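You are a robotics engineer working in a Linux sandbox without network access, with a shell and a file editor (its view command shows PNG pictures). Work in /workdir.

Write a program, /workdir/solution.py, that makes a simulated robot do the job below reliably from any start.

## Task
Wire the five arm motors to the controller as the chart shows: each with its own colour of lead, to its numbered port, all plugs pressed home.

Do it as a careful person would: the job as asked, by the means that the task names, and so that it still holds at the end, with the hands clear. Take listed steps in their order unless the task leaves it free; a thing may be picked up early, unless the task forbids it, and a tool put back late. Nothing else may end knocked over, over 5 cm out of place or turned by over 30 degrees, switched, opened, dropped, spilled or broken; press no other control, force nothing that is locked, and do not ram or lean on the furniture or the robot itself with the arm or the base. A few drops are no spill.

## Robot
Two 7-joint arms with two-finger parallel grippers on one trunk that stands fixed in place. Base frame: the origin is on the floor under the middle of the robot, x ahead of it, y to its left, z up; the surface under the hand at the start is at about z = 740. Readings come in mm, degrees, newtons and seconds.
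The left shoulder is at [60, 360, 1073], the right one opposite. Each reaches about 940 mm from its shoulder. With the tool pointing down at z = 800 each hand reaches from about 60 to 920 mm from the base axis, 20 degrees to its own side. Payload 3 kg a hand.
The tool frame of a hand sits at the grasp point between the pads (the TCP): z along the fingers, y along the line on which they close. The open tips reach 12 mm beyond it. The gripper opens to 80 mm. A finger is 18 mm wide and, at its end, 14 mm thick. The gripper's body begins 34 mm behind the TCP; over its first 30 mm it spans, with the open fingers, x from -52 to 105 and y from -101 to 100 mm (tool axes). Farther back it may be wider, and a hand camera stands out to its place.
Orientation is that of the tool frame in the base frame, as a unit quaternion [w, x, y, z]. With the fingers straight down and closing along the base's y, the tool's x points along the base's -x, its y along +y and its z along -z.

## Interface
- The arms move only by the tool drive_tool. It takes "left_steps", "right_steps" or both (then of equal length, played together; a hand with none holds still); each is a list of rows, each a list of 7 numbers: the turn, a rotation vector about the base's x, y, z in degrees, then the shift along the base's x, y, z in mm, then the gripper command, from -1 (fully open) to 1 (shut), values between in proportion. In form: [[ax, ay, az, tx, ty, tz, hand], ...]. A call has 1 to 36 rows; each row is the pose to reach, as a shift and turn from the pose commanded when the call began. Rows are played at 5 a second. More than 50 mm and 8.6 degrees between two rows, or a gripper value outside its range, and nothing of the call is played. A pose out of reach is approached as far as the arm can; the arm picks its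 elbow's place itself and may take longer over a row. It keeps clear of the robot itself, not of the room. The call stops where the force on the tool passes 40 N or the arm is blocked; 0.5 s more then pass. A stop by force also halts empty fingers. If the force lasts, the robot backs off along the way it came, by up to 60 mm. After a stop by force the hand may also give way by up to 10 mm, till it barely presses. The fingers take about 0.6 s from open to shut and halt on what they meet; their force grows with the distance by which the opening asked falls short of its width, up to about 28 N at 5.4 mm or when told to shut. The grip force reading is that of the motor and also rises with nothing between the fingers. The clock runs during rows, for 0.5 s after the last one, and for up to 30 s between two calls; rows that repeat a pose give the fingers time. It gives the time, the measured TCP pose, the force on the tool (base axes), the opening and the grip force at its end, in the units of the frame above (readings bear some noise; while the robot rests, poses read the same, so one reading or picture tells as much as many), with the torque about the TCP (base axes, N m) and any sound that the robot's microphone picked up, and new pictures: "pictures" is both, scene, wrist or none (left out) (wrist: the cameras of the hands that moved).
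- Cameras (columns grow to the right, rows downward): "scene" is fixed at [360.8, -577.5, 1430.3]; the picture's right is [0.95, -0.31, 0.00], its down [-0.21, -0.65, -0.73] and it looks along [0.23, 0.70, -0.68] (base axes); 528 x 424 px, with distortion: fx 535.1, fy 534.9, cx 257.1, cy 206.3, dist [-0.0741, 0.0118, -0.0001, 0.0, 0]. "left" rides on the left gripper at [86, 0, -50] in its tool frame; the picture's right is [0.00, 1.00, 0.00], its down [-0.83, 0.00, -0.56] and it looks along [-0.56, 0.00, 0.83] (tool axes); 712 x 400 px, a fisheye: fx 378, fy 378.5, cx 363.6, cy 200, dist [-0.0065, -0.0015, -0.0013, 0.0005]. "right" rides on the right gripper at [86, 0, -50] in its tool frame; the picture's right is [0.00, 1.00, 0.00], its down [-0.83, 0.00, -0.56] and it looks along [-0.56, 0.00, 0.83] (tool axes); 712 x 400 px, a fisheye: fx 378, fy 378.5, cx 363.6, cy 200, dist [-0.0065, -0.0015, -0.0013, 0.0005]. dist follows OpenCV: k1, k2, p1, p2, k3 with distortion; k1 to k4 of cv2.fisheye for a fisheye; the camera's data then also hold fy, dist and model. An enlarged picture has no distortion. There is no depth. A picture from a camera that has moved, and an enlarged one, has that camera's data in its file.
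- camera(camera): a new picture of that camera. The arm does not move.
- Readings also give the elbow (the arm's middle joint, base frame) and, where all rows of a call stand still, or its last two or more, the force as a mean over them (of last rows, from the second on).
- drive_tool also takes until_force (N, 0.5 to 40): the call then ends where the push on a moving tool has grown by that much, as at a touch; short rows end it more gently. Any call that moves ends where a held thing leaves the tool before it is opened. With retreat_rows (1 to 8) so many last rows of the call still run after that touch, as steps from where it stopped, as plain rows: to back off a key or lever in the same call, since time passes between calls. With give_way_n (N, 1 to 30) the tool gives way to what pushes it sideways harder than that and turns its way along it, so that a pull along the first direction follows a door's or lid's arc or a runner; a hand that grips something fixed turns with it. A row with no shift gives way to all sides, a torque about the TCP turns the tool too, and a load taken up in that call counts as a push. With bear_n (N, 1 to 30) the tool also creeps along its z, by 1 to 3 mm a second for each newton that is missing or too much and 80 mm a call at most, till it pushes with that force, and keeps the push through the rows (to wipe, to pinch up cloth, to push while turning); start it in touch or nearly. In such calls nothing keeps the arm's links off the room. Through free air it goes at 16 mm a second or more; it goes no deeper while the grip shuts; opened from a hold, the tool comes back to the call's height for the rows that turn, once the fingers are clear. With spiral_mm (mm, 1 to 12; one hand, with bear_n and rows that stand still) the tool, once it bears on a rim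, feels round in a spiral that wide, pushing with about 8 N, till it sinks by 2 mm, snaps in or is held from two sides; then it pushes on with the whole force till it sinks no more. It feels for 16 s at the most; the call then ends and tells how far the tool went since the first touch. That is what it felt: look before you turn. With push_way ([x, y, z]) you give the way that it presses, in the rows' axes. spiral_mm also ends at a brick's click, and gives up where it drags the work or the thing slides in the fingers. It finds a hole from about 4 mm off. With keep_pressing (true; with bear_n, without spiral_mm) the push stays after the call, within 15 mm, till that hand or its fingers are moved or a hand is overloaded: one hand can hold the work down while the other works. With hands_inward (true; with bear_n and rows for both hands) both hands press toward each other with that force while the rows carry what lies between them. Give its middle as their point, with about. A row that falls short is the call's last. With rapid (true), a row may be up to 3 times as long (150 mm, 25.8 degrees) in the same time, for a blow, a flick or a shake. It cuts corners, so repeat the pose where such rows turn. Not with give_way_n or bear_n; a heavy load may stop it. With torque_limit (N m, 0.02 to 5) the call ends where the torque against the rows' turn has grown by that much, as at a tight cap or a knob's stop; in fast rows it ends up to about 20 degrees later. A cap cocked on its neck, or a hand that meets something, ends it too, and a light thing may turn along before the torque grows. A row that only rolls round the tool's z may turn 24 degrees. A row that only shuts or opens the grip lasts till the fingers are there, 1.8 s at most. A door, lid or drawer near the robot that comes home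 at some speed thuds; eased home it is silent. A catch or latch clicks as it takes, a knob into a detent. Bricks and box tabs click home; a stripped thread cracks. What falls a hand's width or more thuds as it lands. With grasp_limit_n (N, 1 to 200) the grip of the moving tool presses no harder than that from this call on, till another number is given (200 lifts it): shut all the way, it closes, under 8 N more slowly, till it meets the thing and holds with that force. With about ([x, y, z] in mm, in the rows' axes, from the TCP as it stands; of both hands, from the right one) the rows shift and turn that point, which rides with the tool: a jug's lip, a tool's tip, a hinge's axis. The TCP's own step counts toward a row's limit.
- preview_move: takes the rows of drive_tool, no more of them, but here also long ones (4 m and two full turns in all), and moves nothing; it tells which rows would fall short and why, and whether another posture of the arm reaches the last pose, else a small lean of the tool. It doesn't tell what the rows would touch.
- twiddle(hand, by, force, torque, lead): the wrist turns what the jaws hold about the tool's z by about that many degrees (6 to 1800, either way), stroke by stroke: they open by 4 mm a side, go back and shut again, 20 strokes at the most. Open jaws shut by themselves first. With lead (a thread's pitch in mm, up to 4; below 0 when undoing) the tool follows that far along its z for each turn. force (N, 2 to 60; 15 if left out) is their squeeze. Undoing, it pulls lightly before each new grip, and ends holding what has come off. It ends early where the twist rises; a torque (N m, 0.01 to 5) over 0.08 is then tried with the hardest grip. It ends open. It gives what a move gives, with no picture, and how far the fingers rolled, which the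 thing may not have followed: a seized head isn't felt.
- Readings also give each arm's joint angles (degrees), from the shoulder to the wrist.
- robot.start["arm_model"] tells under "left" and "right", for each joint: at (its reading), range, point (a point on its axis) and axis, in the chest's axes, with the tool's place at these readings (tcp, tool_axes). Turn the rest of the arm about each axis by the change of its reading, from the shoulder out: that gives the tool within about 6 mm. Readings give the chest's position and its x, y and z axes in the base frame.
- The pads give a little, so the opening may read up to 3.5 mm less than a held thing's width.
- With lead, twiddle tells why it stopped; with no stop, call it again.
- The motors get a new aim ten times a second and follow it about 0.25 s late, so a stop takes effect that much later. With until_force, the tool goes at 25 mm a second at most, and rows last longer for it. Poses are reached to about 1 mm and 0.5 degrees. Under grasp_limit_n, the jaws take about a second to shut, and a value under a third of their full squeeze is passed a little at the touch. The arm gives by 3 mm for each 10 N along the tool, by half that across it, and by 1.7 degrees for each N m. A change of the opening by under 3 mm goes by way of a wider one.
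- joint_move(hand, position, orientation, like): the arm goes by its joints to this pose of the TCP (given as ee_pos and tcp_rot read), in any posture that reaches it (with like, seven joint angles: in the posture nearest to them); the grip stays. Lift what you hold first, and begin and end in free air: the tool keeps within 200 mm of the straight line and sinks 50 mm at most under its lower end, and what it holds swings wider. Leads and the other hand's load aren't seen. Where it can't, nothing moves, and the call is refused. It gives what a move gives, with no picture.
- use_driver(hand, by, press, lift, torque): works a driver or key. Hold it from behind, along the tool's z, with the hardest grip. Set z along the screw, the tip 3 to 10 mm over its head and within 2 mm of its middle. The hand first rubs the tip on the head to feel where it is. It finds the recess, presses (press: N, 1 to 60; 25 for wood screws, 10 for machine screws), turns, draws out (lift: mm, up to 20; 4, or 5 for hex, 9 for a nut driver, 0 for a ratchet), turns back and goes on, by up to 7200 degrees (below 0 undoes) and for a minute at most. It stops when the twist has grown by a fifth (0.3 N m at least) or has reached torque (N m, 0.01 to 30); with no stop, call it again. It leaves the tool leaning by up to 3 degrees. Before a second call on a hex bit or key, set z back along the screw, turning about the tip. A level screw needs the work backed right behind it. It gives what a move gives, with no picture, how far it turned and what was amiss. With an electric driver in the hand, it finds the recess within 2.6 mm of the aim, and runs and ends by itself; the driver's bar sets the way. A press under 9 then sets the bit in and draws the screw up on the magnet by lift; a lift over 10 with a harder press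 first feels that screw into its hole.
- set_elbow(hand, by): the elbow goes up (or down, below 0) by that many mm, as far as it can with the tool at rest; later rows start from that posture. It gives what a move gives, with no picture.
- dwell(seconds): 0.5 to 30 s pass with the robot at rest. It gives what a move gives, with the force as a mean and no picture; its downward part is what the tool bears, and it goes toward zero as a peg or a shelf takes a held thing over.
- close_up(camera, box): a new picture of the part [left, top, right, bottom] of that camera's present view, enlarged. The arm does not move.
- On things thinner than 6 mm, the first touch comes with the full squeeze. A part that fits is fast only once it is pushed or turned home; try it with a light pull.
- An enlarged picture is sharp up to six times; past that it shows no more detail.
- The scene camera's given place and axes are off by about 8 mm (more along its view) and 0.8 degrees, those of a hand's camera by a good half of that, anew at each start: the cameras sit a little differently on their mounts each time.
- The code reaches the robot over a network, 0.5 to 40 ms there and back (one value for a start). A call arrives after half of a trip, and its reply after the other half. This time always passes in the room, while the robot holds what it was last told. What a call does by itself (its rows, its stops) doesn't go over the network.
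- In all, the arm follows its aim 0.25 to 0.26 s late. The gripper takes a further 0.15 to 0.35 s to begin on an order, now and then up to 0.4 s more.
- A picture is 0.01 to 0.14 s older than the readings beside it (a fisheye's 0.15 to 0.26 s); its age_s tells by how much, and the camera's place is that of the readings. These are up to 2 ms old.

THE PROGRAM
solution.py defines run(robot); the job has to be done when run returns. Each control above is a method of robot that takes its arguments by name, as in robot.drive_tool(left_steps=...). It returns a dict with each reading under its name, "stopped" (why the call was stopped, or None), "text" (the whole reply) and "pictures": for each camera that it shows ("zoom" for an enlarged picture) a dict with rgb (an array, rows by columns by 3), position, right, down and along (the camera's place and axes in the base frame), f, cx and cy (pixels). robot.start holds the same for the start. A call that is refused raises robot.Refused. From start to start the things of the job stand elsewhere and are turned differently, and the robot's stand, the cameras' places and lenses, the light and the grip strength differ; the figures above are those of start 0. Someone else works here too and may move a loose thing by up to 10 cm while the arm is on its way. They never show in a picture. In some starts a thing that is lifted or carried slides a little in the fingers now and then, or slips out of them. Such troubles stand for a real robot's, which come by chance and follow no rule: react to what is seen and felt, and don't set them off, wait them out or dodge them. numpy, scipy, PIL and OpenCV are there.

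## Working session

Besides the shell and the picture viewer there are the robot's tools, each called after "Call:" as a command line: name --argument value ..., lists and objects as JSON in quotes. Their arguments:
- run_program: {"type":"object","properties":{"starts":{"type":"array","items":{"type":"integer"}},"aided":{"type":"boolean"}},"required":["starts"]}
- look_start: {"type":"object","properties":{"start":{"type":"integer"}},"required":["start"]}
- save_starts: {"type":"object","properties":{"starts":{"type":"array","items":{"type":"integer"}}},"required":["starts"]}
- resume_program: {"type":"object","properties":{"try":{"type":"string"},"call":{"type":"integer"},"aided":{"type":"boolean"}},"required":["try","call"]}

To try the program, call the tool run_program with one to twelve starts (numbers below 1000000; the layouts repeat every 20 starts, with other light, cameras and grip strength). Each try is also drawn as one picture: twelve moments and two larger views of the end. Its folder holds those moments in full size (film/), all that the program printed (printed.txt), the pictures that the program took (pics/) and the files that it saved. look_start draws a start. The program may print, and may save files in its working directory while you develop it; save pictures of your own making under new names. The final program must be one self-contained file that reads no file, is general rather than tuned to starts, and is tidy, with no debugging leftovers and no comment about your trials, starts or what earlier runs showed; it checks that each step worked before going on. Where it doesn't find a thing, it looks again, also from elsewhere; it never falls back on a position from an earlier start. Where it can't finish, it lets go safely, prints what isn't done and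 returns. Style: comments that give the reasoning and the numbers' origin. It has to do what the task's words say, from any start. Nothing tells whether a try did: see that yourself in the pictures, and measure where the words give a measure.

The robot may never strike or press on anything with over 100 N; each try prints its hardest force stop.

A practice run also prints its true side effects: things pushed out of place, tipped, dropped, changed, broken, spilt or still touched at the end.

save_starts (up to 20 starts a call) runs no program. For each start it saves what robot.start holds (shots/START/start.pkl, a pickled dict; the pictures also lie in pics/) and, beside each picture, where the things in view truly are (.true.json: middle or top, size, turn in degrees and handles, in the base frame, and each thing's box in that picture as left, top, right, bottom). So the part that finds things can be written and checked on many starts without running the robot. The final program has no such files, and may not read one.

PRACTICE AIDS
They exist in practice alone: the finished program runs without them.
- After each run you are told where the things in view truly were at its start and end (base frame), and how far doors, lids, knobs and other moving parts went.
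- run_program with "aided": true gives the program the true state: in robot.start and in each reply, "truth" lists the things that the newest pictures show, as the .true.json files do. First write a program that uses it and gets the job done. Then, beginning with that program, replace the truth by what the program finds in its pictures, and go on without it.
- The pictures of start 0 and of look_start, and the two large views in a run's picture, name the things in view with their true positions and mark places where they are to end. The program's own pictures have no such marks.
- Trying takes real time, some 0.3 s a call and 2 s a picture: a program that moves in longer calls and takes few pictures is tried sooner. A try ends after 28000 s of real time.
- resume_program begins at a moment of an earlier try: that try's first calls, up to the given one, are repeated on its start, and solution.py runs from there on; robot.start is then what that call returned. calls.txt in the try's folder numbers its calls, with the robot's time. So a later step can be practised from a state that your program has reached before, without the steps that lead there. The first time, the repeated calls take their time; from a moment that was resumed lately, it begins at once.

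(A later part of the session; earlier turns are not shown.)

```bash
cd /workdir; cat dev/vis.py; cat dev/draw.py; cat dev/t.py; cat dev/kin.py
```

```text
import itertools
import cv2
import numpy as np
from scipy.optimize import least_squares, linear_sum_assignment
from scipy.spatial.transform import Rotation

UP = np.array([0.0, 0.0, 1.0])
def unit(v):
    return v / (np.linalg.norm(v, axis=-1, keepdims=True) + 1e-12)
def turn(rotvec):
    return Rotation.from_rotvec(rotvec, degrees=True).as_matrix()
def rotvec(R):
    return Rotation.from_matrix(R).as_rotvec(degrees=True)
def heading(azimuth):
    return np.array([np.cos(np.radians(azimuth)), np.sin(np.radians(azimuth)), 0.0])
def frame(x, z):
    return np.column_stack([x, np.cross(z, x), z])

class View:
    def __init__(self, picture, seat=np.zeros(6)):
        self.picture = picture
        self.rgb = picture['rgb'].astype(np.float32)
        axes = np.array([picture[k] for k in ('right', 'down', 'along')], float).T
        self.position = picture['position'] + axes @ seat[:3]
        self.axes = axes @ turn(seat[3:])
        self.focal = np.array([picture['f'], picture.get('fy', picture['f'])])
        self.centre = np.array([picture['cx'], picture['cy']])

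    def project(self, points):
        X = (points - self.position) @ self.axes
        r = np.hypot(X[..., 0], X[..., 1]) + 1e-9
        k = self.picture.get('dist', (0, 0))
        if self.picture.get('model') == 'fisheye':
            t = np.arctan2(r, X[..., 2]); t2 = t * t
            spread = t * (1 + t2 * (k[0] + t2 * (k[1] + t2 * (k[2] + t2 * k[3]))))
        else:
            t = r / np.maximum(X[..., 2], 1e-3); t2 = np.minimum(t * t, 1)
            spread = t * (1 + t2 * (k[0] + t2 * k[1]))
        return self.centre + self.focal * X[..., :2] * (spread / r)[..., None]

    def ray(self, pixel):
        xy = (np.asarray(pixel) - self.centre) / self.focal
        r = np.linalg.norm(xy) + 1e-9
        z = r / np.tan(r) if self.picture.get('model') == 'fisheye' else 1.0
        return self.axes @ unit(np.r_[xy, z])

    def sample(self, image, points):
        uv = self.project(points).astype(np.float32)
        flat = uv.reshape(-1, uv.shape[-2], 2)
        values = cv2.remap(image, flat, None, cv2.INTER_LINEAR, borderValue=(np.nan,) * 4)
        return values.reshape(uv.shape[:-1] + image.shape[2:])

def tint(rgb, colour):
    r, g, b = np.moveaxis(rgb, -1, 0)
    total = r + g + b + 30
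    if colour == 'white':
        spread = (rgb.max(-1) - rgb.min(-1)) / total
        return np.clip(rgb.min(-1) / 130, 0, 1.3) * np.clip(1.6 - 9 * spread, 0, 1)
    excess, full = {'red': (r - np.maximum(g, b) - np.abs(g - b), 0.35), 'green': (g - np.maximum(r, b), 0.2),
                    'blue': (b - np.maximum(r, g), 0.19),
                    'yellow': (np.minimum(r, g) - b - 0.5 * np.abs(r - g), 0.27)}[colour]
    return np.clip(excess / total / full, 0, 1)

# plug frame: origin in the body's front face, z along the nose, y across the 17 mm width
BOXES = [(np.array([0, 0, -12.0]), np.array([6, 8.5, 12.0]), 1.2), (np.array([0, 0, 2.0]), np.array([3.5, 6.0, 6.0]), 0.6)]
def plug_edges():
    rows = []
    for k, (middle, half, radius) in enumerate(BOXES):
        for a, b, c in ((0, 1, 2), (1, 2, 0), (2, 0, 1)):
            count = int(half[a] / 1.2) + 1
            for sb, sc, t in itertools.product((-1, 1), (-1, 1), np.linspace(-1, 1, count)):
                along, n1, n2 = np.eye(3)[[a, b, c]] * [[1], [sb], [sc]]
                point = middle + along * t * (half[a] - radius - 0.5) + n1 * (half[b] - radius) + n2 * (half[c] - radius)
                if k == 0 or point[2] > 0.5:
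                    rows.append((point, along, n1, n2, radius, k))
    return [np.array(column) for column in zip(*rows)]
EDGES = plug_edges()
def plug_outline(eyes):
    """eyes S x 3 in the plug frame -> points, normals, weights"""
    core, along, n1, n2, radius, box = EDGES
    sight = core - eyes[:, None]
    faces = ((sight * n1).sum(-1) < 0).astype(int) + ((sight * n2).sum(-1) < 0)
    normal = unit(np.cross(along, sight))
    normal *= np.sign((normal * (n1 + n2)).sum(-1) + 1e-9)[..., None]
    points = core + radius[:, None] * np.where((faces == 1)[..., None], normal, unit(n1 + n2))
    middle, half = (np.array([BOXES[1][i], BOXES[0][i]])[box] for i in (0, 1))
    back = 1 / (eyes[:, None] - points + 1e-9)
    t1, t2 = (middle - half - points) * back, (middle + half - points) * back
    hidden = np.maximum(np.minimum(t1, t2).max(-1), 0) < np.maximum(t1, t2).min(-1)
    length = np.sqrt(np.maximum(1 - (unit(sight) * along).sum(-1) ** 2, 0))
    return points, normal, np.array([0, 1, 0.4])[faces] * ~hidden * length

def fit_plug(view, colour, places, turns, slack, reaches=(5, 4, 3, 2, 2, 1.4, 1.4, 1, 1, .7, .7, .7)):
    p0, R0 = np.array(places, float), np.array(turns, float)
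    p, R = p0.copy(), R0.copy()
    image = np.dstack([np.log(view.rgb + 20), (0.0 if colour == 'white' else 0.7) * tint(view.rgb, colour)])
    per_mm = view.focal[0] / np.linalg.norm(p.mean(0) - view.position)
    stiff = np.diag(1 / np.r_[slack[:3], np.radians(slack[3:])] ** 2)
    steps = np.linspace(-1, 1, 14); middles = (steps[1:] + steps[:-1]) / 2
    for i, reach in enumerate(reaches):
        if i == 0 or reach != reaches[i - 1]:
            blurred = cv2.GaussianBlur(image, (0, 0), max(0.5, 0.08 * reach * per_mm))
        points, normal, weight = plug_outline(np.einsum('sji,sj->si', R, view.position - p))
        world, across = p[:, None] + points @ R.transpose(0, 2, 1), normal @ R.transpose(0, 2, 1)
        profile = view.sample(blurred, world[:, :, None] + across[:, :, None] * (reach * steps)[:, None])
        jump = np.nan_to_num(np.linalg.norm(np.diff(profile, axis=2), axis=-1))
        jump = np.maximum(jump - np.median(jump, axis=-1, keepdims=True), 0)
        best = np.clip((np.sqrt(jump) * np.exp(-middles ** 2)).argmax(-1), 1, len(middles) - 2)
        a, b, c = (np.take_along_axis(jump, (best + k)[..., None], -1)[..., 0] for k in (-1, 0, 1))
        offset = reach * (middles[best] + (steps[1] - steps[0]) * (c - a) / (a + b + c + 1e-6))
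        clear = (a + b + c) ** 2 / ((a + b + c) ** 2 + 0.08 ** 2)
        J = np.concatenate([normal, np.cross(points, normal)], -1)
        drift = np.c_[np.einsum('sji,sj->si', R, p - p0), np.radians(rotvec(R0.transpose(0, 2, 1) @ R))]
        move = np.zeros((len(p), 6))
        for width in (0.6, 0.3, 0.2):
            miss = offset - np.einsum('ski,si->sk', J, move)
            w = weight * clear / (1 + (miss / (width * reach)) ** 2) ** 2 / (0.7 * reach) ** 2
            JW = J.transpose(0, 2, 1) * w[:, None]
            move = np.linalg.solve(JW @ J + stiff, JW @ offset[..., None] - stiff @ drift[..., None])[..., 0]
        p, R = p + np.einsum('sij,sj->si', R, move[:, :3]), R @ turn(np.degrees(move[:, 3:]))
    score = (weight * clear * np.exp(-(miss / (0.3 * reach)) ** 2)).sum(1) / weight.sum(1)
    k = score.argmax()
    return p[k], R[k], score[k]

def hanging_blobs(view, colour, guess, radius):
    distance = np.linalg.norm(guess - view.position); per_mm = view.focal[0] / distance
    if colour == 'white':
        grey = view.rgb.mean(-1)
        small = cv2.resize(grey, None, fx=1 / per_mm, fy=1 / per_mm, interpolation=cv2.INTER_AREA)
        back = cv2.resize(cv2.medianBlur(small.astype(np.uint8), 61), grey.shape[::-1]).astype(np.float32)
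        mask = np.abs(cv2.GaussianBlur(grey, (0, 0), 1) - back) > 0.07 * back + 2
    else:
        mask = tint(cv2.GaussianBlur(view.rgb, (0, 0), 1), colour) > 0.5
    disc = cv2.getStructuringElement(cv2.MORPH_ELLIPSE, (int(7 * per_mm) | 1,) * 2)
    _, _, stats, centres = cv2.connectedComponentsWithStats(cv2.morphologyEx(mask.astype(np.uint8), cv2.MORPH_OPEN, disc))
    found = []
    for area, centre in zip(stats[1:, 4], centres[1:]):
        place = view.position + view.ray(centre) * view.focal[0] * np.sqrt((500 if colour == 'white' else 430) / area)
        if np.linalg.norm(place - guess) < radius:
            found.append(place)
    return sorted(found, key=lambda place: np.linalg.norm(place - guess))[:3]

def find_hanging(view, colour, guess, radius=90):
    best = None, None, 0
    for middle in hanging_blobs(view, colour, guess, radius):
        turns = [turn(tilt) @ frame(heading(yaw), -UP) for yaw in range(0, 180, 30)
                 for tilt in ([0, 0, 0], [18, 0, 0], [-18, 0, 0], [0, 18, 0], [0, -18, 0])]
        fit = fit_plug(view, colour, [middle + 11 * R[:, 2] for R in turns], turns, np.array([12, 12, 12, 15, 15, 25.]))
        best = max(best, fit, key=lambda f: f[2])
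    return best
import pickle, glob, time
np.set_printoptions(precision=1, suppress=True, linewidth=200)
def overlay(view, p, R, size=400, text=''):
    pts, nor, w = plug_outline((R.T @ (view.position - p))[None]); uv = view.project(p + pts[0] @ R.T)
    c = view.project(p - 8 * R[:, 2]); half = 26 * view.focal[0] / np.linalg.norm(p - view.position); k = size / 2 / half
    im = cv2.warpAffine(view.picture['rgb'], np.array([[k, 0, size / 2 - k * c[0]], [0, k, size / 2 - k * c[1]]]), (size, size), flags=cv2.INTER_CUBIC)
    for (u, v), ww in zip((uv - c) * k + size / 2, w[0]):
        if ww > 0: cv2.circle(im, (int(u * 8), int(v * 8)), 12, (0, 255, 255) if ww > .4 else (255, 0, 255), -1, cv2.LINE_AA, 3)
    cv2.putText(im, text, (4, 14), 0, .45, (255, 255, 0)); return im
def sheet(ims, n, name='m.png'):
    ims = ims + [ims[0] * 0] * (-len(ims) % n); cv2.imwrite(name, np.vstack([np.hstack(ims[i:i + n]) for i in range(0, len(ims), n)])[..., ::-1])
def descr(p, R): return f"c {p - 8 * R[:, 2]} yaw {np.degrees(np.arctan2(R[1, 1], R[0, 1])):.0f} tilt {np.degrees(np.arccos(-R[2, 2])):.1f}"
def seat_from_tool(d):
    A = np.array([[0, 1, 0], [-.826, 0, -.563], [-.563, 0, .826]]); return np.r_[A @ d[:3], A @ d[3:]]
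exec(open('dev/vis.py').read()); exec(open('dev/draw.py').read())
seat={'left':seat_from_tool(np.array([-2.36,.48,.81,-.05,.09,-.22])),'right':seat_from_tool(np.array([.89,1.5,-8.72,.04,-.22,.04]))}
ims=[]
for f in sorted(glob.glob('runs/008_start0/*hang*.pkl')+glob.glob('runs/009_start0/*hang*.pkl')):
    r=pickle.load(open(f,'rb')); v=View(list(r['pictures'].values())[0],seat['right'])
    t=min([t for t in r['truth'] if t['name']=='red plug'],key=lambda t:t['centre'][2])
    t0=time.process_time(); p,R,s=find_hanging(v,'red',np.array(t['centre'])+[10,10,10])
    print(f,descr(p,R),round(s,2),t['centre'],t['yaw'],t['tilt'],round(time.process_time()-t0,2)); ims.append(overlay(v,p,R))
for f,h in [(f,'left') for f in sorted(glob.glob('runs/00[89]_start0/*inC.pkl')+glob.glob('runs/009_start0/*over.pkl'))]+[(f,'right') for f in sorted(glob.glob('runs/00[89]_start0/*inC_M.pkl')+glob.glob('runs/00[89]_start0/*held.pkl'))]:
    r=pickle.load(open(f,'rb')); v=View(r['pictures']['zoom'],seat[h])
    A=np.array([[0, 1, 0], [-.826, 0, -.563], [-.563, 0, .826]]); raw=View(r['pictures']['zoom']); T=raw.axes@A; tcp=raw.position-T@[86,0,-50]
    if h=='left': p0,R0=tcp+23*T[:,2],T
    else: p0,R0=tcp+(52 if 'inC' in f else 2)*T[:,2],frame(T[:,2],T[:,0])
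    t=min([t for t in r['truth'] if t['name']=='red plug'],key=lambda t:np.linalg.norm(t['centre']-p0))
    S=[(p0+R0@[dx,0,dz],R0@turn([0,a,0])) for dx in (-3,0,3) for dz in (-3,0,3) for a in (-14,0,14)]
    t0=time.process_time(); p,R,s=fit_plug(v,'red',*zip(*S),np.array([3,1,3,1,10,1.]),(3,2,2,1.4,1,1,.7,.7,.5,.5))
    print(f,descr(p,R),round(s,2),t['centre'],t['yaw'],t['tilt'],round(time.process_time()-t0,2),R0.T@(p-p0),rotvec(R0.T@R)); ims.append(overlay(v,p,R))
sheet(ims,5)
class Chain:
    def __init__(s, start, h):
        m = start['arm_model'][h]; C = np.array(start['chest axes'], float).T; c = np.array(start['chest position'], float)
        s.at = np.array(m['at']); s.lo, s.hi = np.array(m['range'], float).T
        s.pt = np.array(m['point']) @ C.T + c; s.ax = np.array(m['axis']) @ C.T; s.ax /= np.linalg.norm(s.ax, axis=1)[:, None]
        s.tcp = C @ m['tcp'] + c; s.R = C @ np.array(m['tool_axes']).T
    def fk(s, q):
        Rs = Rot.from_rotvec(s.ax * np.radians(q - s.at)[:, None]).as_matrix(); R = np.eye(3); t = np.zeros(3); P = []; A = []
        for i in range(7):
            P.append(R @ s.pt[i] + t); A.append(R @ s.ax[i]); t = t + R @ (s.pt[i] - Rs[i] @ s.pt[i]); R = R @ Rs[i]
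        return R @ s.tcp + t, R @ s.R, np.array(P), np.array(A)
    def ik(s, p, R, q, n=60):
        q = np.array(q, float)
        for _ in range(n):
            pp, RR, P, A = s.fk(q); e = np.r_[(p - pp) / 300, Rot.from_matrix(R @ RR.T).as_rotvec()]
            if np.linalg.norm(e) < 1e-3: return q
            J = np.vstack([np.cross(A, pp - P).T / 300, A.T])
            for _ in range(2):
                d = np.degrees(J.T @ np.linalg.solve(J @ J.T + 2e-3 * np.eye(6), e))
                J = J * ~(((q >= s.hi) & (d > 0)) | ((q <= s.lo) & (d < 0)))
            q = np.clip(q + d * min(1, 25 / np.abs(d).max()), s.lo, s.hi)
        return None
```

View /workdir/start0/pics/000_scene.png

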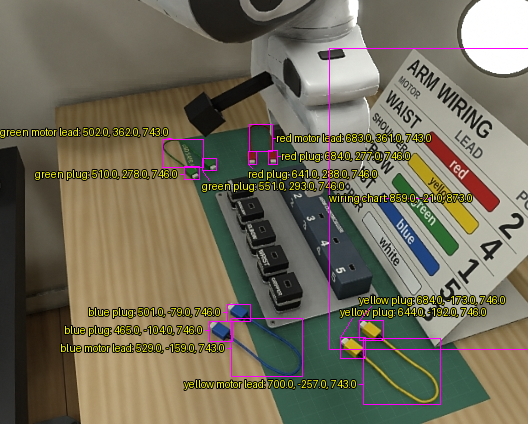

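```bash
cd /workdir; ls runs/010_start3 runs/010_start3/pics runs/009_start0 runs/008_start0 runs/004_start0; cat runs/008_start0/calls.txt | cut -c1-150 | head -70; cat shots/3/pics/000_scene.true.json | head -c 3500
```

```text
runs/004_start0:
calls.txt
film
film.png
left0.pkl
left0_left.png
left1.pkl
left1_left.png
left2.pkl
left2_left.png
left3.pkl
left3_left.png
pics
printed.txt
right0.pkl
right0_right.png
right1.pkl
right1_right.png
right2.pkl
right2_right.png
right3.pkl
right3_right.png
solution.py
views.pkl

runs/008_start0:
01hang.pkl
02hangz.pkl
03hangz.pkl
04held.pkl
05rel.pkl
06rear.pkl
07pre.pkl
08both.pkl
09inC.pkl
10inC_M.pkl
11hang.pkl
12hangz.pkl
13hangz.pkl
14held.pkl
15two.pkl
calls.txt
film
film.png
pics
printed.txt
solution.py

runs/009_start0:
01hang.pkl
02hangz.pkl
03hangz.pkl
04held.pkl
05wait.pkl
06wait.pkl
07over.pkl
08in.pkl
09one.pkl
10rear.pkl
11pre.pkl
12both.pkl
13inC.pkl
14inC_M.pkl
15over.pkl
16in.pkl
calls.txt
film
film.png
pics
printed.txt
solution.py

runs/010_start3:
01survey.pkl
02survey.pkl
03white_table.pkl
04white_hang.pkl
05white_hangz.pkl
06white_hangz.pkl
07laid.pkl
08green_table.pkl
09green_hang.pkl
10green_hangz.pkl
11green_hangz.pkl
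12laid.pkl
13yellow_table.pkl
14yellow_hang.pkl
15yellow_hangz.pkl
16yellow_hangz.pkl
17laid.pkl
18blue_table.pkl
19blue_hang.pkl
20blue_hangz.pkl
21blue_hangz.pkl
22laid.pkl
calls.txt
film
film.png
pics
printed.txt
solution.py

runs/010_start3/pics:
000_left.json
000_left.png
000_right.json
000_right.png
000_scene.json
000_scene.png
002_left.json
002_left.png
003_right.json
003_right.png
006_left.json
006_left.png
016_right.json
016_right.png
017_zoom.json
017_zoom.png
020_zoom.json
020_zoom.png
027_left.json
027_left.png
029_left.json
029_left.png
039_right.json
039_right.png
040_zoom.json
040_zoom.png
043_zoom.json
043_zoom.png
050_left.json
050_left.png
052_right.json
052_right.png
061_left.json
061_left.png
062_zoom.json
062_zoom.png
064_zoom.json
064_zoom.png
072_right.json
072_right.png
074_right.json
074_right.png
082_left.json
082_left.png
083_zoom.json
083_zoom.png
085_zoom.json
085_zoom.png
093_right.json
093_right.png
1 4.8 s drive_tool
2 6.3 s drive_tool
3 7.1 s drive_tool
4 7.8 s drive_tool
5 8.5 s drive_tool
6 9.3 s drive_tool
7 10.4 s drive_tool
8 13.7 s drive_tool
9 17.7 s drive_tool
10 19.6 s drive_tool
11 19.6 s camera
12 20.7 s dwell
13 21.7 s dwell
14 22.7 s dwell
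15 23.7 s dwell
16 24.8 s dwell
17 25.8 s dwell
18 26.8 s dwell
19 27.8 s dwell
20 27.8 s close_up
21 29.8 s drive_tool
22 30.6 s drive_tool
23 30.7 s close_up
24 32.4 s drive_tool
25 33.2 s drive_tool
26 33.9 s drive_tool
27 34.6 s drive_tool
28 35.4 s drive_tool
29 37.0 s drive_tool
30 37.0 s close_up
31 39.8 s drive_tool
32 39.8 s camera
33 41.0 s drive_tool
34 42.5 s drive_tool
35 42.5 s camera
36 44.6 s drive_tool
37 46.2 s drive_tool
38 46.9 s drive_tool
39 46.9 s close_up
40 47.0 s camera
41 50.5 s drive_tool
42 51.2 s drive_tool
43 51.9 s drive_tool
44 53.1 s drive_tool
45 53.1 s camera
46 54.2 s drive_tool
47 56.0 s drive_tool
48 56.0 s close_up
49 56.1 s close_up
50 58.4 s drive_tool
51 60.2 s drive_tool
52 60.2 s camera
53 61.2 s dwell
54 62.2 s dwell
55 63.3 s dwell
56 64.3 s dwell
57 65.3 s dwell
58 66.3 s dwell
59 67.3 s dwell
60 68.4 s dwell
61 68.4 s close_up
62 70.5 s drive_tool
63 70.6 s close_up
64 72.3 s drive_tool
65 73.1 s drive_tool
66 73.8 s drive_tool
67 74.5 s drive_tool
68 76.2 s drive_tool
69 76.2 s close_up
70 76.2 s camera
{"time_s": 0.0, "things": [{"name": "red motor lead", "centre": [720.0, 259.0, 743.0], "corners": [[682.0, 207.0, 746.0], [724.0, 195.0, 746.0], [748.0, 294.0, 742.0], [717.0, 306.0, 742.0]], "top_z": 746.0, "box": [242, 159, 265, 180]}, {"name": "red plug", "centre": [676.0, 186.0, 746.0], "size": [17.0, 12.0, 32.0], "yaw": -16.0, "tilt": 90, "foot_top_z": [740.0, 752.0], "box": [238, 179, 246, 190]}, {"name": "red plug", "centre": [718.0, 174.0, 746.0], "size": [17.0, 12.0, 32.0], "yaw": -16.0, "tilt": 90, "foot_top_z": [740.0, 752.0], "box": [257, 180, 265, 191]}, {"name": "yellow motor lead", "centre": [749.0, -336.0, 743.0], "corners": [[719.0, -372.0, 742.0], [751.0, -382.0, 742.0], [790.0, -287.0, 746.0], [749.0, -272.0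, 746.0]], "top_z": 746.0, "box": [333, 328, 370, 392]}, {"name": "yellow plug", "centre": [756.0, -251.0, 746.0], "size": [17.0, 12.0, 32.0], "yaw": -20.0, "tilt": 90, "foot_top_z": [740.0, 752.0], "box": [332, 309, 343, 329]}, {"name": "yellow plug", "centre": [797.0, -266.0, 746.0], "size": [17.0, 12.0, 32.0], "yaw": -20.0, "tilt": 90, "foot_top_z": [740.0, 752.0], "box": [359, 313, 370, 333]}, {"name": "green motor lead", "centre": [553.0, 262.0, 743.0], "corners": [[531.0, 301.0, 742.0], [537.0, 200.0, 746.0], [581.0, 205.0, 746.0], [566.0, 306.0, 742.0]], "top_z": 746.0, "box": [173, 165, 200, 188]}, {"name": "green plug", "centre": [540.0, 178.0, 746.0], "size": [17.0, 12.0, 32.0], "yaw": 6.0, "tilt": 90, "foot_top_z": [740.0, 752.0], "box": [178, 187, 187, 199]}, {"name": "green plug", "centre": [583.0, 183.0, 746.0], "size": [17.0, 12.0, 32.0], "yaw": 6.0, "tilt": 90, "foot_top_z": [740.0, 752.0], "box": [197, 184, 206, 196]}, {"name": "blue motor lead", "centre": [482.0, -284.0, 743.0], "corners": [[444.0, -315.0, 742.0], [471.0, -329.0, 742.0], [533.0, -245.0, 746.0], [496.0, -222.0, 746.0]], "top_z": 746.0, "box": [146, 330, 203, 393]}, {"name": "blue plug", "centre": [507.0, -203.0, 746.0], "size": [17.0, 12.0, 32.0], "yaw": -32.0, "tilt": 90, "foot_top_z": [740.0, 752.0], "box": [175, 312, 191, 332]}, {"name": "blue plug", "centre": [545.0, -227.0, 746.0], "size": [17.0, 12.0, 32.0], "yaw": -32.0, "tilt": 90, "foot_top_z": [740.0, 752.0], "box": [199, 319, 216, 339]}, {"name": "white motor lead", "centre": [884.0, 216.0, 743.0], "corners": [[865.0, 256.0, 742.0], [864.0, 155.0, 746.0], [908.0, 157.0, 746.0], [900.0, 259.0, 742.0]], "top_z": 746.0, "box": [310, 161, 340, 182]}, {"name": "white plug", "centre": [865.0, 133.0, 746.0], "size": [17.0, 12.0, 32.0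], "yaw": 3.0, "tilt": 90, "foot_top_z": [740.0, 752.0], "box": [322, 182, 332, 193]}, {"name": "white plug", "centre": [909.0, 135.0, 746.0], "size": [17.0, 12.0, 32.0], "yaw": 2.0, "tilt": 90, "foot_top_z": [740.0, 752.0]}]}
```

```bash
cd /workdir; cat runs/010_start3/printed.txt | cut -c1-260; ls -la --time-style=full-iso runs/010_start3 | head -40; cat dev/mont.py; cat dev/t2.py; cat dev/base.py
```

```text
18:48:26
   NOTE ['the left forearm leant on something, up to 33 N', 'stops so far: 1', 'stopped in row 22 (left hand): the arm was blocked; the commanded pose is now the measured one']
white l t 8.6 [814.8, 191.8, 881.4] e [0. 0. 0.] F [0.3, 0.0, -0.1] w 34.0 0.1 q [ -26   55   42   95  -20   10 -195]
   NOTE ['the left forearm leant on something, up to 12 N', 'stops so far: 1']
   NOTE ['stops so far: 1']
   NOTE ['stops so far: 1']
   NOTE ['stops so far: 1']
   NOTE ['stops so far: 1']
   NOTE ['stops so far: 1']
pick l t 16.1 [855.0, 134.5, 759.3] e [-19.4  -4.5  14.6] F [-0.5, 0.5, -0.7] w 15.7 32.6 q [ -26   98   69   63  -64   28 -209]
   NOTE ['the left forearm leant on something, up to 17 N', 'stops so far: 2', 'stopped in row 8 (left hand): the arm was blocked; the commanded pose is now the measured one']
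   NOTE ['the left forearm leant on something, up to 21 N', 'stops so far: 3', 'stopped in row 2 (left hand): the arm was blocked; the commanded pose is now the measured one']
   plugs None [([856, 112, 902], 38.0, 91), ([909, 139, 753], 108.0, 61)]
   NOTE ['the left forearm leant on something, up to 29 N', 'stops so far: 4, the hardest at 40 N', 'stopped in row 8 (right hand): the force on the tool passed its limit at 40 N (the readings are from after the stop); the commanded pose is now the measured on
 r t 20.9 [601.9, -100.0, 879.9] e [0. 0. 0.] F [0.1, -0.3, -0.9] w 49.8 0.0 q [   6   36    2  112   82   78 -146]
   plugs None [([856, 111, 901], 38.0, 91), ([909, 139, 753], 109.0, 62)]
   NOTE ['the left forearm leant on something, up to 10 N', 'stops so far: 4, the hardest at 40 N']
   NOTE ['the left forearm leant on something, up to 37 N', 'hardest press of base, trunk or arm so far: 33 N', 'stops so far: 5, the hardest at 40 N', 'stopped in row 2 (left hand): the arm was blocked (forearm on something outside); the commanded pose is now
   NOTE ['the left forearm leant on something, up to 36 N', 'hardest press of base, trunk or arm so far: 33 N', 'stops so far: 6, the hardest at 40 N', 'stopped in row 2 (left hand): the arm was blocked (forearm on something outside); the commanded pose is now
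   NOTE ['the left forearm leant on something, up to 19 N', 'heard: thud', 'hardest press of base, trunk or arm so far: 33 N', 'stops so far: 6, the hardest at 40 N']
   NOTE ['the left forearm leant on something, up to 34 N', 'hardest press of base, trunk or arm so far: 33 N', 'stops so far: 7, the hardest at 40 N', 'stopped in row 2 (left hand): the arm was blocked (forearm on something outside); the commanded pose is now
54.07508134841919 26.9
   NOTE ['the left forearm leant on something, up to 38 N', 'hardest press of base, trunk or arm so far: 35 N', 'stops so far: 8, the hardest at 40 N', 'stopped in row 2 (left hand): the arm was blocked (forearm on something outside); the commanded pose is now
green l t 28.6 [834.2, 101.0, 909.1] e [0. 0. 0.] F [0.4, 0.2, 0.6] w 33.7 0.1 q [ -30   81   71   78  -62   32 -196]
   NOTE ['the left forearm leant on something, up to 37 N', 'hardest press of base, trunk or arm so far: 35 N', 'stops so far: 9, the hardest at 40 N', 'stopped in row 3 (left hand): the arm was blocked (forearm on something outside); the commanded pose is now
   NOTE ['the left forearm leant on something, up to 29 N', 'hardest press of base, trunk or arm so far: 35 N', 'stops so far: 10, the hardest at 40 N', 'stopped in row 2 (left hand): the arm was blocked; the commanded pose is now the measured one']
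   NOTE ['the left forearm leant on something, up to 51 N', 'hardest press of base, trunk or arm so far: 45 N', 'stops so far: 11, the hardest at 40 N', 'stopped in row 2 (left hand): the arm was blocked (forearm on something outside); the commanded pose is no
   NOTE ['the left forearm leant on something, up to 33 N', 'hardest press of base, trunk or arm so far: 45 N', 'stops so far: 12, the hardest at 40 N', 'stopped in row 3 (left hand): the arm was blocked (forearm on something outside); the commanded pose is no
   NOTE ['the left forearm leant on something, up to 37 N', 'hardest press of base, trunk or arm so far: 45 N', 'stops so far: 13, the hardest at 40 N', 'stopped in row 2 (left hand): the arm was blocked (forearm on something outside); the commanded pose is no
   NOTE ['the left forearm leant on something, up to 10 N', 'hardest press of base, trunk or arm so far: 45 N', 'stops so far: 13, the hardest at 40 N']
pick l t 34.3 [814.6, 91.9, 898.7] e [-0.3 -0.1 -0.2] F [-0.6, -0.6, 0.2] w 0.0 24.9 q [ -32   80   69   83  -62   30 -190]
   NOTE ['the left forearm leant on something, up to 36 N', 'hardest press of base, trunk or arm so far: 45 N', 'stops so far: 14, the hardest at 40 N', 'stopped in row 2 (left hand): the arm was blocked (forearm on something outside); the commanded pose is no
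   NOTE ['the left forearm leant on something, up to 25 N', 'hardest press of base, trunk or arm so far: 45 N', 'stops so far: 15, the hardest at 40 N', 'stopped in row 2 (left hand): the arm was blocked; the commanded pose is now the measured one']
   plugs None [([540, 178, 746], 6.0, 90), ([583, 183, 746], 6.0, 90)]
   NOTE ['the left forearm leant on something, up to 9 N', 'hardest press of base, trunk or arm so far: 45 N', 'stops so far: 16, the hardest at 40 N', 'stopped in row 9 (right hand): the force on the tool passed its limit at 40 N (the readings are from after 
 r t 38.2 [485.7, -65.5, 848.8] e [0. 0. 0.] F [1.2, -0.5, 0.7] w 49.8 0.0 q [   4   38    7  125   86   86 -162]
   plugs None [([540, 178, 746], 6.0, 90), ([583, 183, 746], 6.0, 90)]
   NOTE ['hardest press of base, trunk or arm so far: 45 N', 'stops so far: 16, the hardest at 40 N']
   NOTE ['the left forearm leant on something, up to 25 N', 'hardest press of base, trunk or arm so far: 45 N', 'stops so far: 17, the hardest at 40 N', 'stopped in row 2 (left hand): the arm was blocked; the commanded pose is now the measured one']
   NOTE ['the left forearm leant on something, up to 31 N', 'hardest press of base, trunk or arm so far: 45 N', 'stops so far: 18, the hardest at 40 N', 'stopped in row 2 (left hand): the arm was blocked; the commanded pose is now the measured one']
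   NOTE ['the left forearm leant on something, up to 15 N', 'hardest press of base, trunk or arm so far: 45 N', 'stops so far: 18, the hardest at 40 N']
   NOTE ['the left forearm leant on something, up to 27 N', 'hardest press of base, trunk or arm so far: 45 N', 'stops so far: 19, the hardest at 40 N', 'stopped in row 1 (left hand): the arm was blocked (forearm on something outside); the commanded pose is no
79.94526982307434 44.1
   NOTE ['the left forearm leant on something, up to 27 N', 'hardest press of base, trunk or arm so far: 45 N', 'stops so far: 20, the hardest at 40 N', 'stopped in row 3 (left hand): the arm was blocked (forearm on something outside); the commanded pose is no
yellow r t 45.8 [422.7, -250.9, 948.5] e [0. 0. 0.] F [0.3, -0.3, 0.9] w 34.1 0.0 q [ -12   12   -4  149   75   96 -162]
   NOTE ['hardest press of base, trunk or arm so far: 45 N', 'stops so far: 21, the hardest at 40 N', 'stopped in row 9 (right hand): the force on the tool passed its limit at 40 N (the readings are from after the stop); the commanded pose is now the measured 
   NOTE ['hardest press of base, trunk or arm so far: 45 N', 'stops so far: 21, the hardest at 40 N']
   NOTE ['hardest press of base, trunk or arm so far: 45 N', 'stops so far: 21, the hardest at 40 N']
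   NOTE ['hardest press of base, trunk or arm so far: 45 N', 'stops so far: 21, the hardest at 40 N']
pick r t 53.1 [754.5, -254.7, 756.0] e [ 0.1 -1.5  0.6] F [-0.5, -0.2, -0.4] w 16.3 31.9 q [  24   53  -20   91   56   40 -102]
   NOTE ['hardest press of base, trunk or arm so far: 45 N', 'stops so far: 21, the hardest at 40 N']
   NOTE ['hardest press of base, trunk or arm so far: 45 N', 'stops so far: 21, the hardest at 40 N']
   plugs None [([420, 50, 1110], 0.0, 70), ([465, -40, 897], -147.0, 13)]
   NOTE ['the left forearm leant on something, up to 18 N', 'hardest press of base, trunk or arm so far: 45 N', 'stops so far: 22, the hardest at 40 N', 'stopped in row 4 (left hand): the arm was blocked (forearm on something outside); the commanded pose is no
 l t 61.1 [784.6, 61.9, 894.0] e [0. 0. 0.] F [-0.2, -0.6, 1.2] w 50.1 0.1 q [ -32   82   72   87  -66   32 -180]
   plugs None [([420, 50, 1109], 0.0, 70), ([445, -27, 890], -149.0, 8)]
   NOTE ['the left forearm leant on something, up to 51 N', 'hardest press of base, trunk or arm so far: 48 N', 'stops so far: 23, the hardest at 40 N', 'stopped in row 3 (left hand): the arm was blocked (forearm on something outside); the commanded pose is no
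   NOTE ['the left forearm leant on something, up to 36 N', 'hardest press of base, trunk or arm so far: 48 N', 'stops so far: 23, the hardest at 40 N']
   NOTE ['the left forearm leant on something, up to 30 N', 'hardest press of base, trunk or arm so far: 48 N', 'stops so far: 23, the hardest at 40 N']
   NOTE ['the left forearm leant on something, up to 27 N', 'hardest press of base, trunk or arm so far: 48 N', 'stops so far: 23, the hardest at 40 N']
   NOTE ['the left forearm leant on something, up to 39 N', 'hardest press of base, trunk or arm so far: 48 N', 'stops so far: 23, the hardest at 40 N']
136.64380383491516 71.4
   NOTE ['the left forearm leant on something, up to 44 N', 'hardest press of base, trunk or arm so far: 48 N', 'stops so far: 24, the hardest at 40 N', 'stopped in row 2 (left hand): the arm was blocked (forearm on something outside); the commanded pose is no
blue r t 73.1 [381.2, -299.7, 998.5] e [0. 0. 0.] F [-0.7, -0.3, -0.1] w 34.0 0.1 q [ 34 -38 -25 163 -18  54 -66]
   NOTE ['hardest press of base, trunk or arm so far: 48 N', 'stops so far: 24, the hardest at 40 N']
   NOTE ['hardest press of base, trunk or arm so far: 48 N', 'stops so far: 24, the hardest at 40 N']
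   NOTE ['hardest press of base, trunk or arm so far: 48 N', 'stops so far: 24, the hardest at 40 N']
pick r t 80.0 [505.5, -206.6, 756.1] e [-0.1 -0.7  1. ] F [-0.3, -0.5, 0.5] w 16.1 32.1 q [   2   30   23  136   86    1 -124]
   NOTE ['hardest press of base, trunk or arm so far: 48 N', 'stops so far: 24, the hardest at 40 N']
   NOTE ['hardest press of base, trunk or arm so far: 48 N', 'stops so far: 24, the hardest at 40 N']
   plugs None [([421, 48, 1111], 0.0, 70), ([442, 13, 895], -143.0, 17)]
   NOTE ['the left upper arm leant on something, up to 20 N', 'hardest press of base, trunk or arm so far: 48 N', 'stops so far: 25, the hardest at 40 N', 'stopped in row 4 (left hand): the arm was blocked (upper arm on something outside); the commanded pose i
 l t 87.5 [757.1, 27.6, 895.0] e [0. 0. 0.] F [-0.5, 0.3, 0.5] w 50.1 0.0 q [ -31   82   72   89  -62   32 -173]
   plugs None [([421, 48, 1110], 0.0, 70), ([435, -14, 890], -150.0, 9)]
   NOTE ['the left forearm leant on something, up to 26 N', 'hardest press of base, trunk or arm so far: 48 N', 'stops so far: 26, the hardest at 40 N', 'stopped in row 3 (left hand): the arm was blocked (upper arm on something outside); the commanded pose is 
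   NOTE ['the left upper arm leant on something, up to 15 N', 'hardest press of base, trunk or arm so far: 48 N', 'stops so far: 26, the hardest at 40 N']
   NOTE ['the left upper arm leant on something, up to 13 N', 'hardest press of base, trunk or arm so far: 48 N', 'stops so far: 26, the hardest at 40 N']
   NOTE ['the left upper arm leant on something, up to 5 N', 'hardest press of base, trunk or arm so far: 48 N', 'stops so far: 26, the hardest at 40 N']
   NOTE ['the left upper arm leant on something, up to 17 N', 'heard: thud', 'hardest press of base, trunk or arm so far: 48 N', 'stops so far: 26, the hardest at 40 N']
203.3117744922638 97.3
18:51:50
total 25188
drwxr-xr-x  4 agent agent    4096 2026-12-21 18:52:06.205729587 +0000 .
drwxr-xr-x 13 agent agent    4096 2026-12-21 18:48:24.941729587 +0000 ..
-rw-r--r--  1 agent agent  857578 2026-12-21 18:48:33.002982069 +0000 01survey.pkl
-rw-r--r--  1 agent agent  857579 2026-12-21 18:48:34.873420036 +0000 02survey.pkl
-rw-r--r--  1 agent agent  857501 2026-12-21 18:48:42.232859235 +0000 03white_table.pkl
-rw-r--r--  1 agent agent  857502 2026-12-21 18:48:59.990407900 +0000 04white_hang.pkl
-rw-r--r--  1 agent agent 1523912 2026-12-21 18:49:02.071220778 +0000 05white_hangz.pkl
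-rw-r--r--  1 agent agent 1523912 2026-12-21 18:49:07.677231715 +0000 06white_hangz.pkl
-rw-r--r--  1 agent agent  857501 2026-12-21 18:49:20.996274161 +0000 07laid.pkl
-rw-r--r--  1 agent agent  857501 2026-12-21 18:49:24.264472702 +0000 08green_table.pkl
-rw-r--r--  1 agent agent  857502 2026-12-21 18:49:33.525934026 +0000 09green_hang.pkl
-rw-r--r--  1 agent agent 1523912 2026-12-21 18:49:35.055512475 +0000 10green_hangz.pkl
-rw-r--r--  1 agent agent 1523912 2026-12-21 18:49:39.149729587 +0000 11green_hangz.pkl
-rw-r--r--  1 agent agent  857501 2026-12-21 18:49:46.866290277 +0000 12laid.pkl
-rw-r--r--  1 agent agent  857502 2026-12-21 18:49:50.400526256 +0000 13yellow_table.pkl
-rw-r--r--  1 agent agent  857501 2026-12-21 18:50:14.171857182 +0000 14yellow_hang.pkl
-rw-r--r--  1 agent agent 1523912 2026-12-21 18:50:16.016129144 +0000 15yellow_hangz.pkl
-rw-r--r--  1 agent agent 1523912 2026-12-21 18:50:21.715407944 +0000 16yellow_hangz.pkl
-rw-r--r--  1 agent agent  857502 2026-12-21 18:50:43.564834351 +0000 17laid.pkl
-rw-r--r--  1 agent agent  857502 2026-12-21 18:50:47.212661210 +0000 18blue_table.pkl
-rw-r--r--  1 agent agent  857501 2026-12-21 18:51:11.913041558 +0000 19blue_hang.pkl
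-rw-r--r--  1 agent agent 1523912 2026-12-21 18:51:14.093729587 +0000 20blue_hangz.pkl
-rw-r--r--  1 agent agent 1523912 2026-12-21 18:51:21.271362216 +0000 21blue_hangz.pkl
-rw-r--r--  1 agent agent  857502 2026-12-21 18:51:50.232926290 +0000 22laid.pkl
-rw-r--r--  1 agent agent    1552 1970-01-01 00:00:00.000000000 +0000 calls.txt
drwxr-xr-x  2 agent agent    4096 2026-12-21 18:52:06.033729587 +0000 film
-rw-r--r--  1 agent agent 1482193 1970-01-01 00:00:00.000000000 +0000 film.png
drwxr-xr-x  2 agent agent    4096 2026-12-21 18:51:50.203127812 +0000 pics
-rw-r--r--  1 agent agent   12162 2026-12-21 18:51:50.232926290 +0000 printed.txt
-rw-r--r--  1 agent agent    9180 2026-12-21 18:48:24.951255894 +0000 solution.py
import sys
from PIL import Image
# usage: mont.py out ncol maxw files...
out,nc,mw=sys.argv[1],int(sys.argv[2]),int(sys.argv[3]); ims=[Image.open(f).convert('RGB') for f in sys.argv[4:]]
ims=[i.resize((mw,int(i.height*mw/i.width)),Image.LANCZOS) for i in ims]
rows=[ims[i:i+nc] for i in range(0,len(ims),nc)]
M=Image.new('RGB',(mw*nc,sum(max(i.height for i in r) for r in rows))); y=0
for r in rows:
    for k,i in enumerate(r): M.paste(i,(k*mw,y))
    y+=max(i.height for i in r)
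M.save(out)
exec(open('dev/base.py').read())
from scipy.optimize import least_squares
for run in ['004_start0','004_start20']:
 V,obs=pickle.load(open(f'dev/obs_{run}.pkl','rb'))
 for i,c in enumerate(V): c['i']=i//4
 for mode in ['cam','tcp','camf','tcpf','freef','camfz','camfZ']:
  def fix(c,d,e,k):
    c=dict(c); p,R=c['tcp']; W=Rot.from_rotvec(R@d[3:],degrees=True).as_matrix()
    c['position']=(c['position'] if 'tcp' not in mode else p+R@[86,0,-50])+R@d[:3]+e
    if mode[-1] in 'fzZ':
        c['f']*=1+k/100
        if 'fy' in c: c['fy']*=1+k/100
    for k in('right','down','along'): c[k]=W@c[k]
    return c
  sel=[o for o in obs if (mode[-1]!='z' or 'model' not in o[0]) and (mode[-1]!='Z' or 'model' in o[0])]
  def f(x,sel):
    r=[]; E=x[22:].reshape(8,3)
    for c,k,uv,m in sel:
        S=np.array([x[0],x[1],790])+rz(x[2])@[109*(k//5),62*(2-k%5),0]
        cc=fix(c,x[6:12] if c['hand']=='left' else x[12:18],E[c['i']],x[20] if c['hand']=='left' else x[21]); off=0 if 'model' in c else x[18:20]
        r+=list((project(cc,S)+off-uv)/c['f']*np.linalg.norm(S-c['position']))
    return np.r_[r,x[3:6],x[6:18]*np.tile([.02]*3+[.2]*3,2)*.3,x[18:22]*.01,x[22:]*(.1 if 'free' in mode else 100)]
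  x0=np.r_[581,40,np.zeros(20+24)]
  s=least_squares(f,x0,args=(sel,),loss='soft_l1',f_scale=.15)
  r=abs(s.fun[:2*len(sel)]); print(mode,s.x[:3],s.x[6:12],s.x[12:18],s.x[18:22], np.percentile(r,[50,90,100]))
  if 'free' in mode: print(s.x[22:].reshape(8,3).T)
 print([(c['f'],c['fy'],c['dist']*1000) for c in V[::16]])
import numpy as np, cv2, pickle, time
from scipy.spatial.transform import Rotation as Rot
np.set_printoptions(precision=2, suppress=True, linewidth=200)
DOWN = np.diag([-1.0, 1.0, -1.0])
def rz(d): return Rot.from_euler('z', d, degrees=True).as_matrix()
def ry(d): return Rot.from_euler('y', d, degrees=True).as_matrix()
def rx(d): return Rot.from_euler('x', d, degrees=True).as_matrix()
def qmat(q): return Rot.from_quat([q[1], q[2], q[3], q[0]]).as_matrix()
def matq(R):
    q = Rot.from_matrix(R).as_quat(); return [float(q[3]), float(q[0]), float(q[1]), float(q[2])]
class Bot:
    def __init__(s, robot):
        s.r = robot; s.last = robot.start; s.grip = {h: 1 - robot.start[h + '_gripper_width'] / 40 for h in ('left', 'right')}
        for h in s.grip:
            s.grip[h] = 1.0 if robot.start[h + '_grasp_force'] > 8 else float(np.clip(s.grip[h], -1, 1))
        s.saved = {}
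    def pose(s, h): return np.array(s.last[h + '_ee_pos'], float), qmat(s.last[h + '_tcp_rot'])
    def move(s, h, p=None, R=None, grip=None, step=30, turn=6, hold=0, **kw):
        if not hasattr(s, 'cmd'): s.cmd = {k: s.pose(k) for k in ('left', 'right')}
        p0, R0 = s.cmd[h]
        p = p0 if p is None else np.array(p, float); R = R0 if R is None else R
        if grip is not None: s.grip[h] = grip
        rv = Rot.from_matrix(R @ R0.T).as_rotvec(degrees=True); d = p - p0
        n = max(1, int(np.ceil(max(np.linalg.norm(d) / step, np.linalg.norm(rv) / turn))))
        if n + hold > 36:
            f = 30 / n
            s.move(h, p0 + d * f, Rot.from_rotvec(rv * f, degrees=True).as_matrix() @ R0, None, step * 1.01, turn * 1.01, **kw)
            if s.last['stopped']: return s.last
            return s.move(h, p, R, None, step, turn, hold, **kw)
        rows = [[*map(float, rv * min(k, n) / n), *map(float, d * min(k, n) / n), s.grip[h]] for k in range(1, n + 1 + hold)]
        s.last = s.r.drive_tool(**{h + '_steps': rows}, **kw); s.cmd[h] = p, R
        extra = [l for l in s.last['text'].split('\n') if not l.startswith(('time_s', 'left', 'right', 'chest'))]
        if extra: print('   NOTE', extra)
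        if s.last['stopped'] or 'bear_n' in kw or 'give_way_n' in kw: s.cmd[h] = s.pose(h)
        return s.last
    def plugs(s, col, cam='scene'):
        r = s.r.camera(camera=cam)
        o = [(np.array(t['centre']), t.get('yaw'), t.get('tilt')) for t in r['truth'] if t['name'] == col + ' plug']
        print('   plugs', o); return o
    def save(s, name, rep):
        pickle.dump(rep, open(name + '.pkl', 'wb'))
        for c, p in rep['pictures'].items():
            cv2.imwrite(f'{name}_{c}.png', p['rgb'][..., ::-1])
        return rep
    def show(s, h, tag=''):
        l = s.last
        print(tag, 't', l['time_s'], l[h + '_ee_pos'], 'e', s.pose(h)[0] - s.cmd[h][0], 'F', l[h + '_ft_force'], 'M', l[h + '_moment'], 'w', l[h + '_gripper_width'], l[h + '_grasp_force'], 'q', np.round(l[h + '_joint angles']).astype(int))
def opening(mm): return 1 - mm / 40
def project(c, P):
    P = np.asarray(P, float); M = np.array([c['right'], c['down'], c['along']], float)
    X = (P - c['position']) @ M.T; fy = c.get('fy', c['f'])
    if c.get('model') == 'fisheye':
        r = np.hypot(X[..., 0], X[..., 1]) + 1e-9; t = np.arctan2(r, X[..., 2]); k = c['dist']
        s = t * (1 + k[0] * t**2 + k[1] * t**4 + k[2] * t**6 + k[3] * t**8) / r
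    else:
        s = 1 / X[..., 2]
        if c.get('model') == 'radial':
            r2 = (X[..., 0]**2 + X[..., 1]**2) * s * s; s = s * (1 + c['dist'][0] * r2 + c['dist'][1] * r2 * r2)
    return np.stack([c['cx'] + c['f'] * X[..., 0] * s, c['cy'] + fy * X[..., 1] * s], -1)
def rays(c, uv):
    uv = np.asarray(uv, float); x = (uv[..., 0] - c['cx']) / c['f']; y = (uv[..., 1] - c['cy']) / c.get('fy', c['f'])
    if c.get('model') == 'fisheye':
        d = np.hypot(x, y) + 1e-9; t = d.copy(); k = c['dist']
        for _ in range(6): t = d / (1 + k[0] * t**2 + k[1] * t**4 + k[2] * t**6 + k[3] * t**8)
        X = np.stack([x / d * np.sin(t), y / d * np.sin(t), np.cos(t)], -1)
    else: X = np.stack([x, y, np.ones_like(x)], -1)
    X = X @ np.array([c['right'], c['down'], c['along']], float)
    return X / np.linalg.norm(X, axis=-1, keepdims=True)
def on_plane(c, uv, z):
    d = rays(c, uv); return c['position'] + d * ((z - c['position'][2]) / d[..., 2])[..., None]
def triang(obs):
    A = np.zeros((3, 3)); B = np.zeros(3)
    for c, uv in obs:
        d = rays(c, uv); M = np.eye(3) - np.outer(d, d); A += M; B += M @ c['position']
    return np.linalg.solve(A, B)
def settle(b, h, p, R=None, tol=.3, n=6, verbose=False):
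    for i in range(n):
        q, Q = b.pose(h); e = np.array(p) - q
        er = np.zeros(3) if R is None else Rot.from_matrix(R @ Q.T).as_rotvec(degrees=True)
        if verbose: print('   settle', i, e, er)
        if np.abs(e).max() < tol and np.abs(er).max() < .3: break
        b.move(h, b.cmd[h][0] + e, Rot.from_rotvec(er, degrees=True).as_matrix() @ b.cmd[h][1])
def which():
    import os, re
    m = re.findall(r'start(\d+)', os.getcwd()); print(os.getcwd())
    return int(m[-1]) if m else None
CAM = np.array([86, 0, -50.]); Z = np.array([0, 0, 1.])
def grasp_R(a, th, side):
    t = np.radians(th)
    z = -np.cos(t) * Z + np.sin(t) * a; x = side * (np.cos(t) * a + np.sin(t) * Z)
    return np.column_stack([x, np.cross(z, x), z])
```

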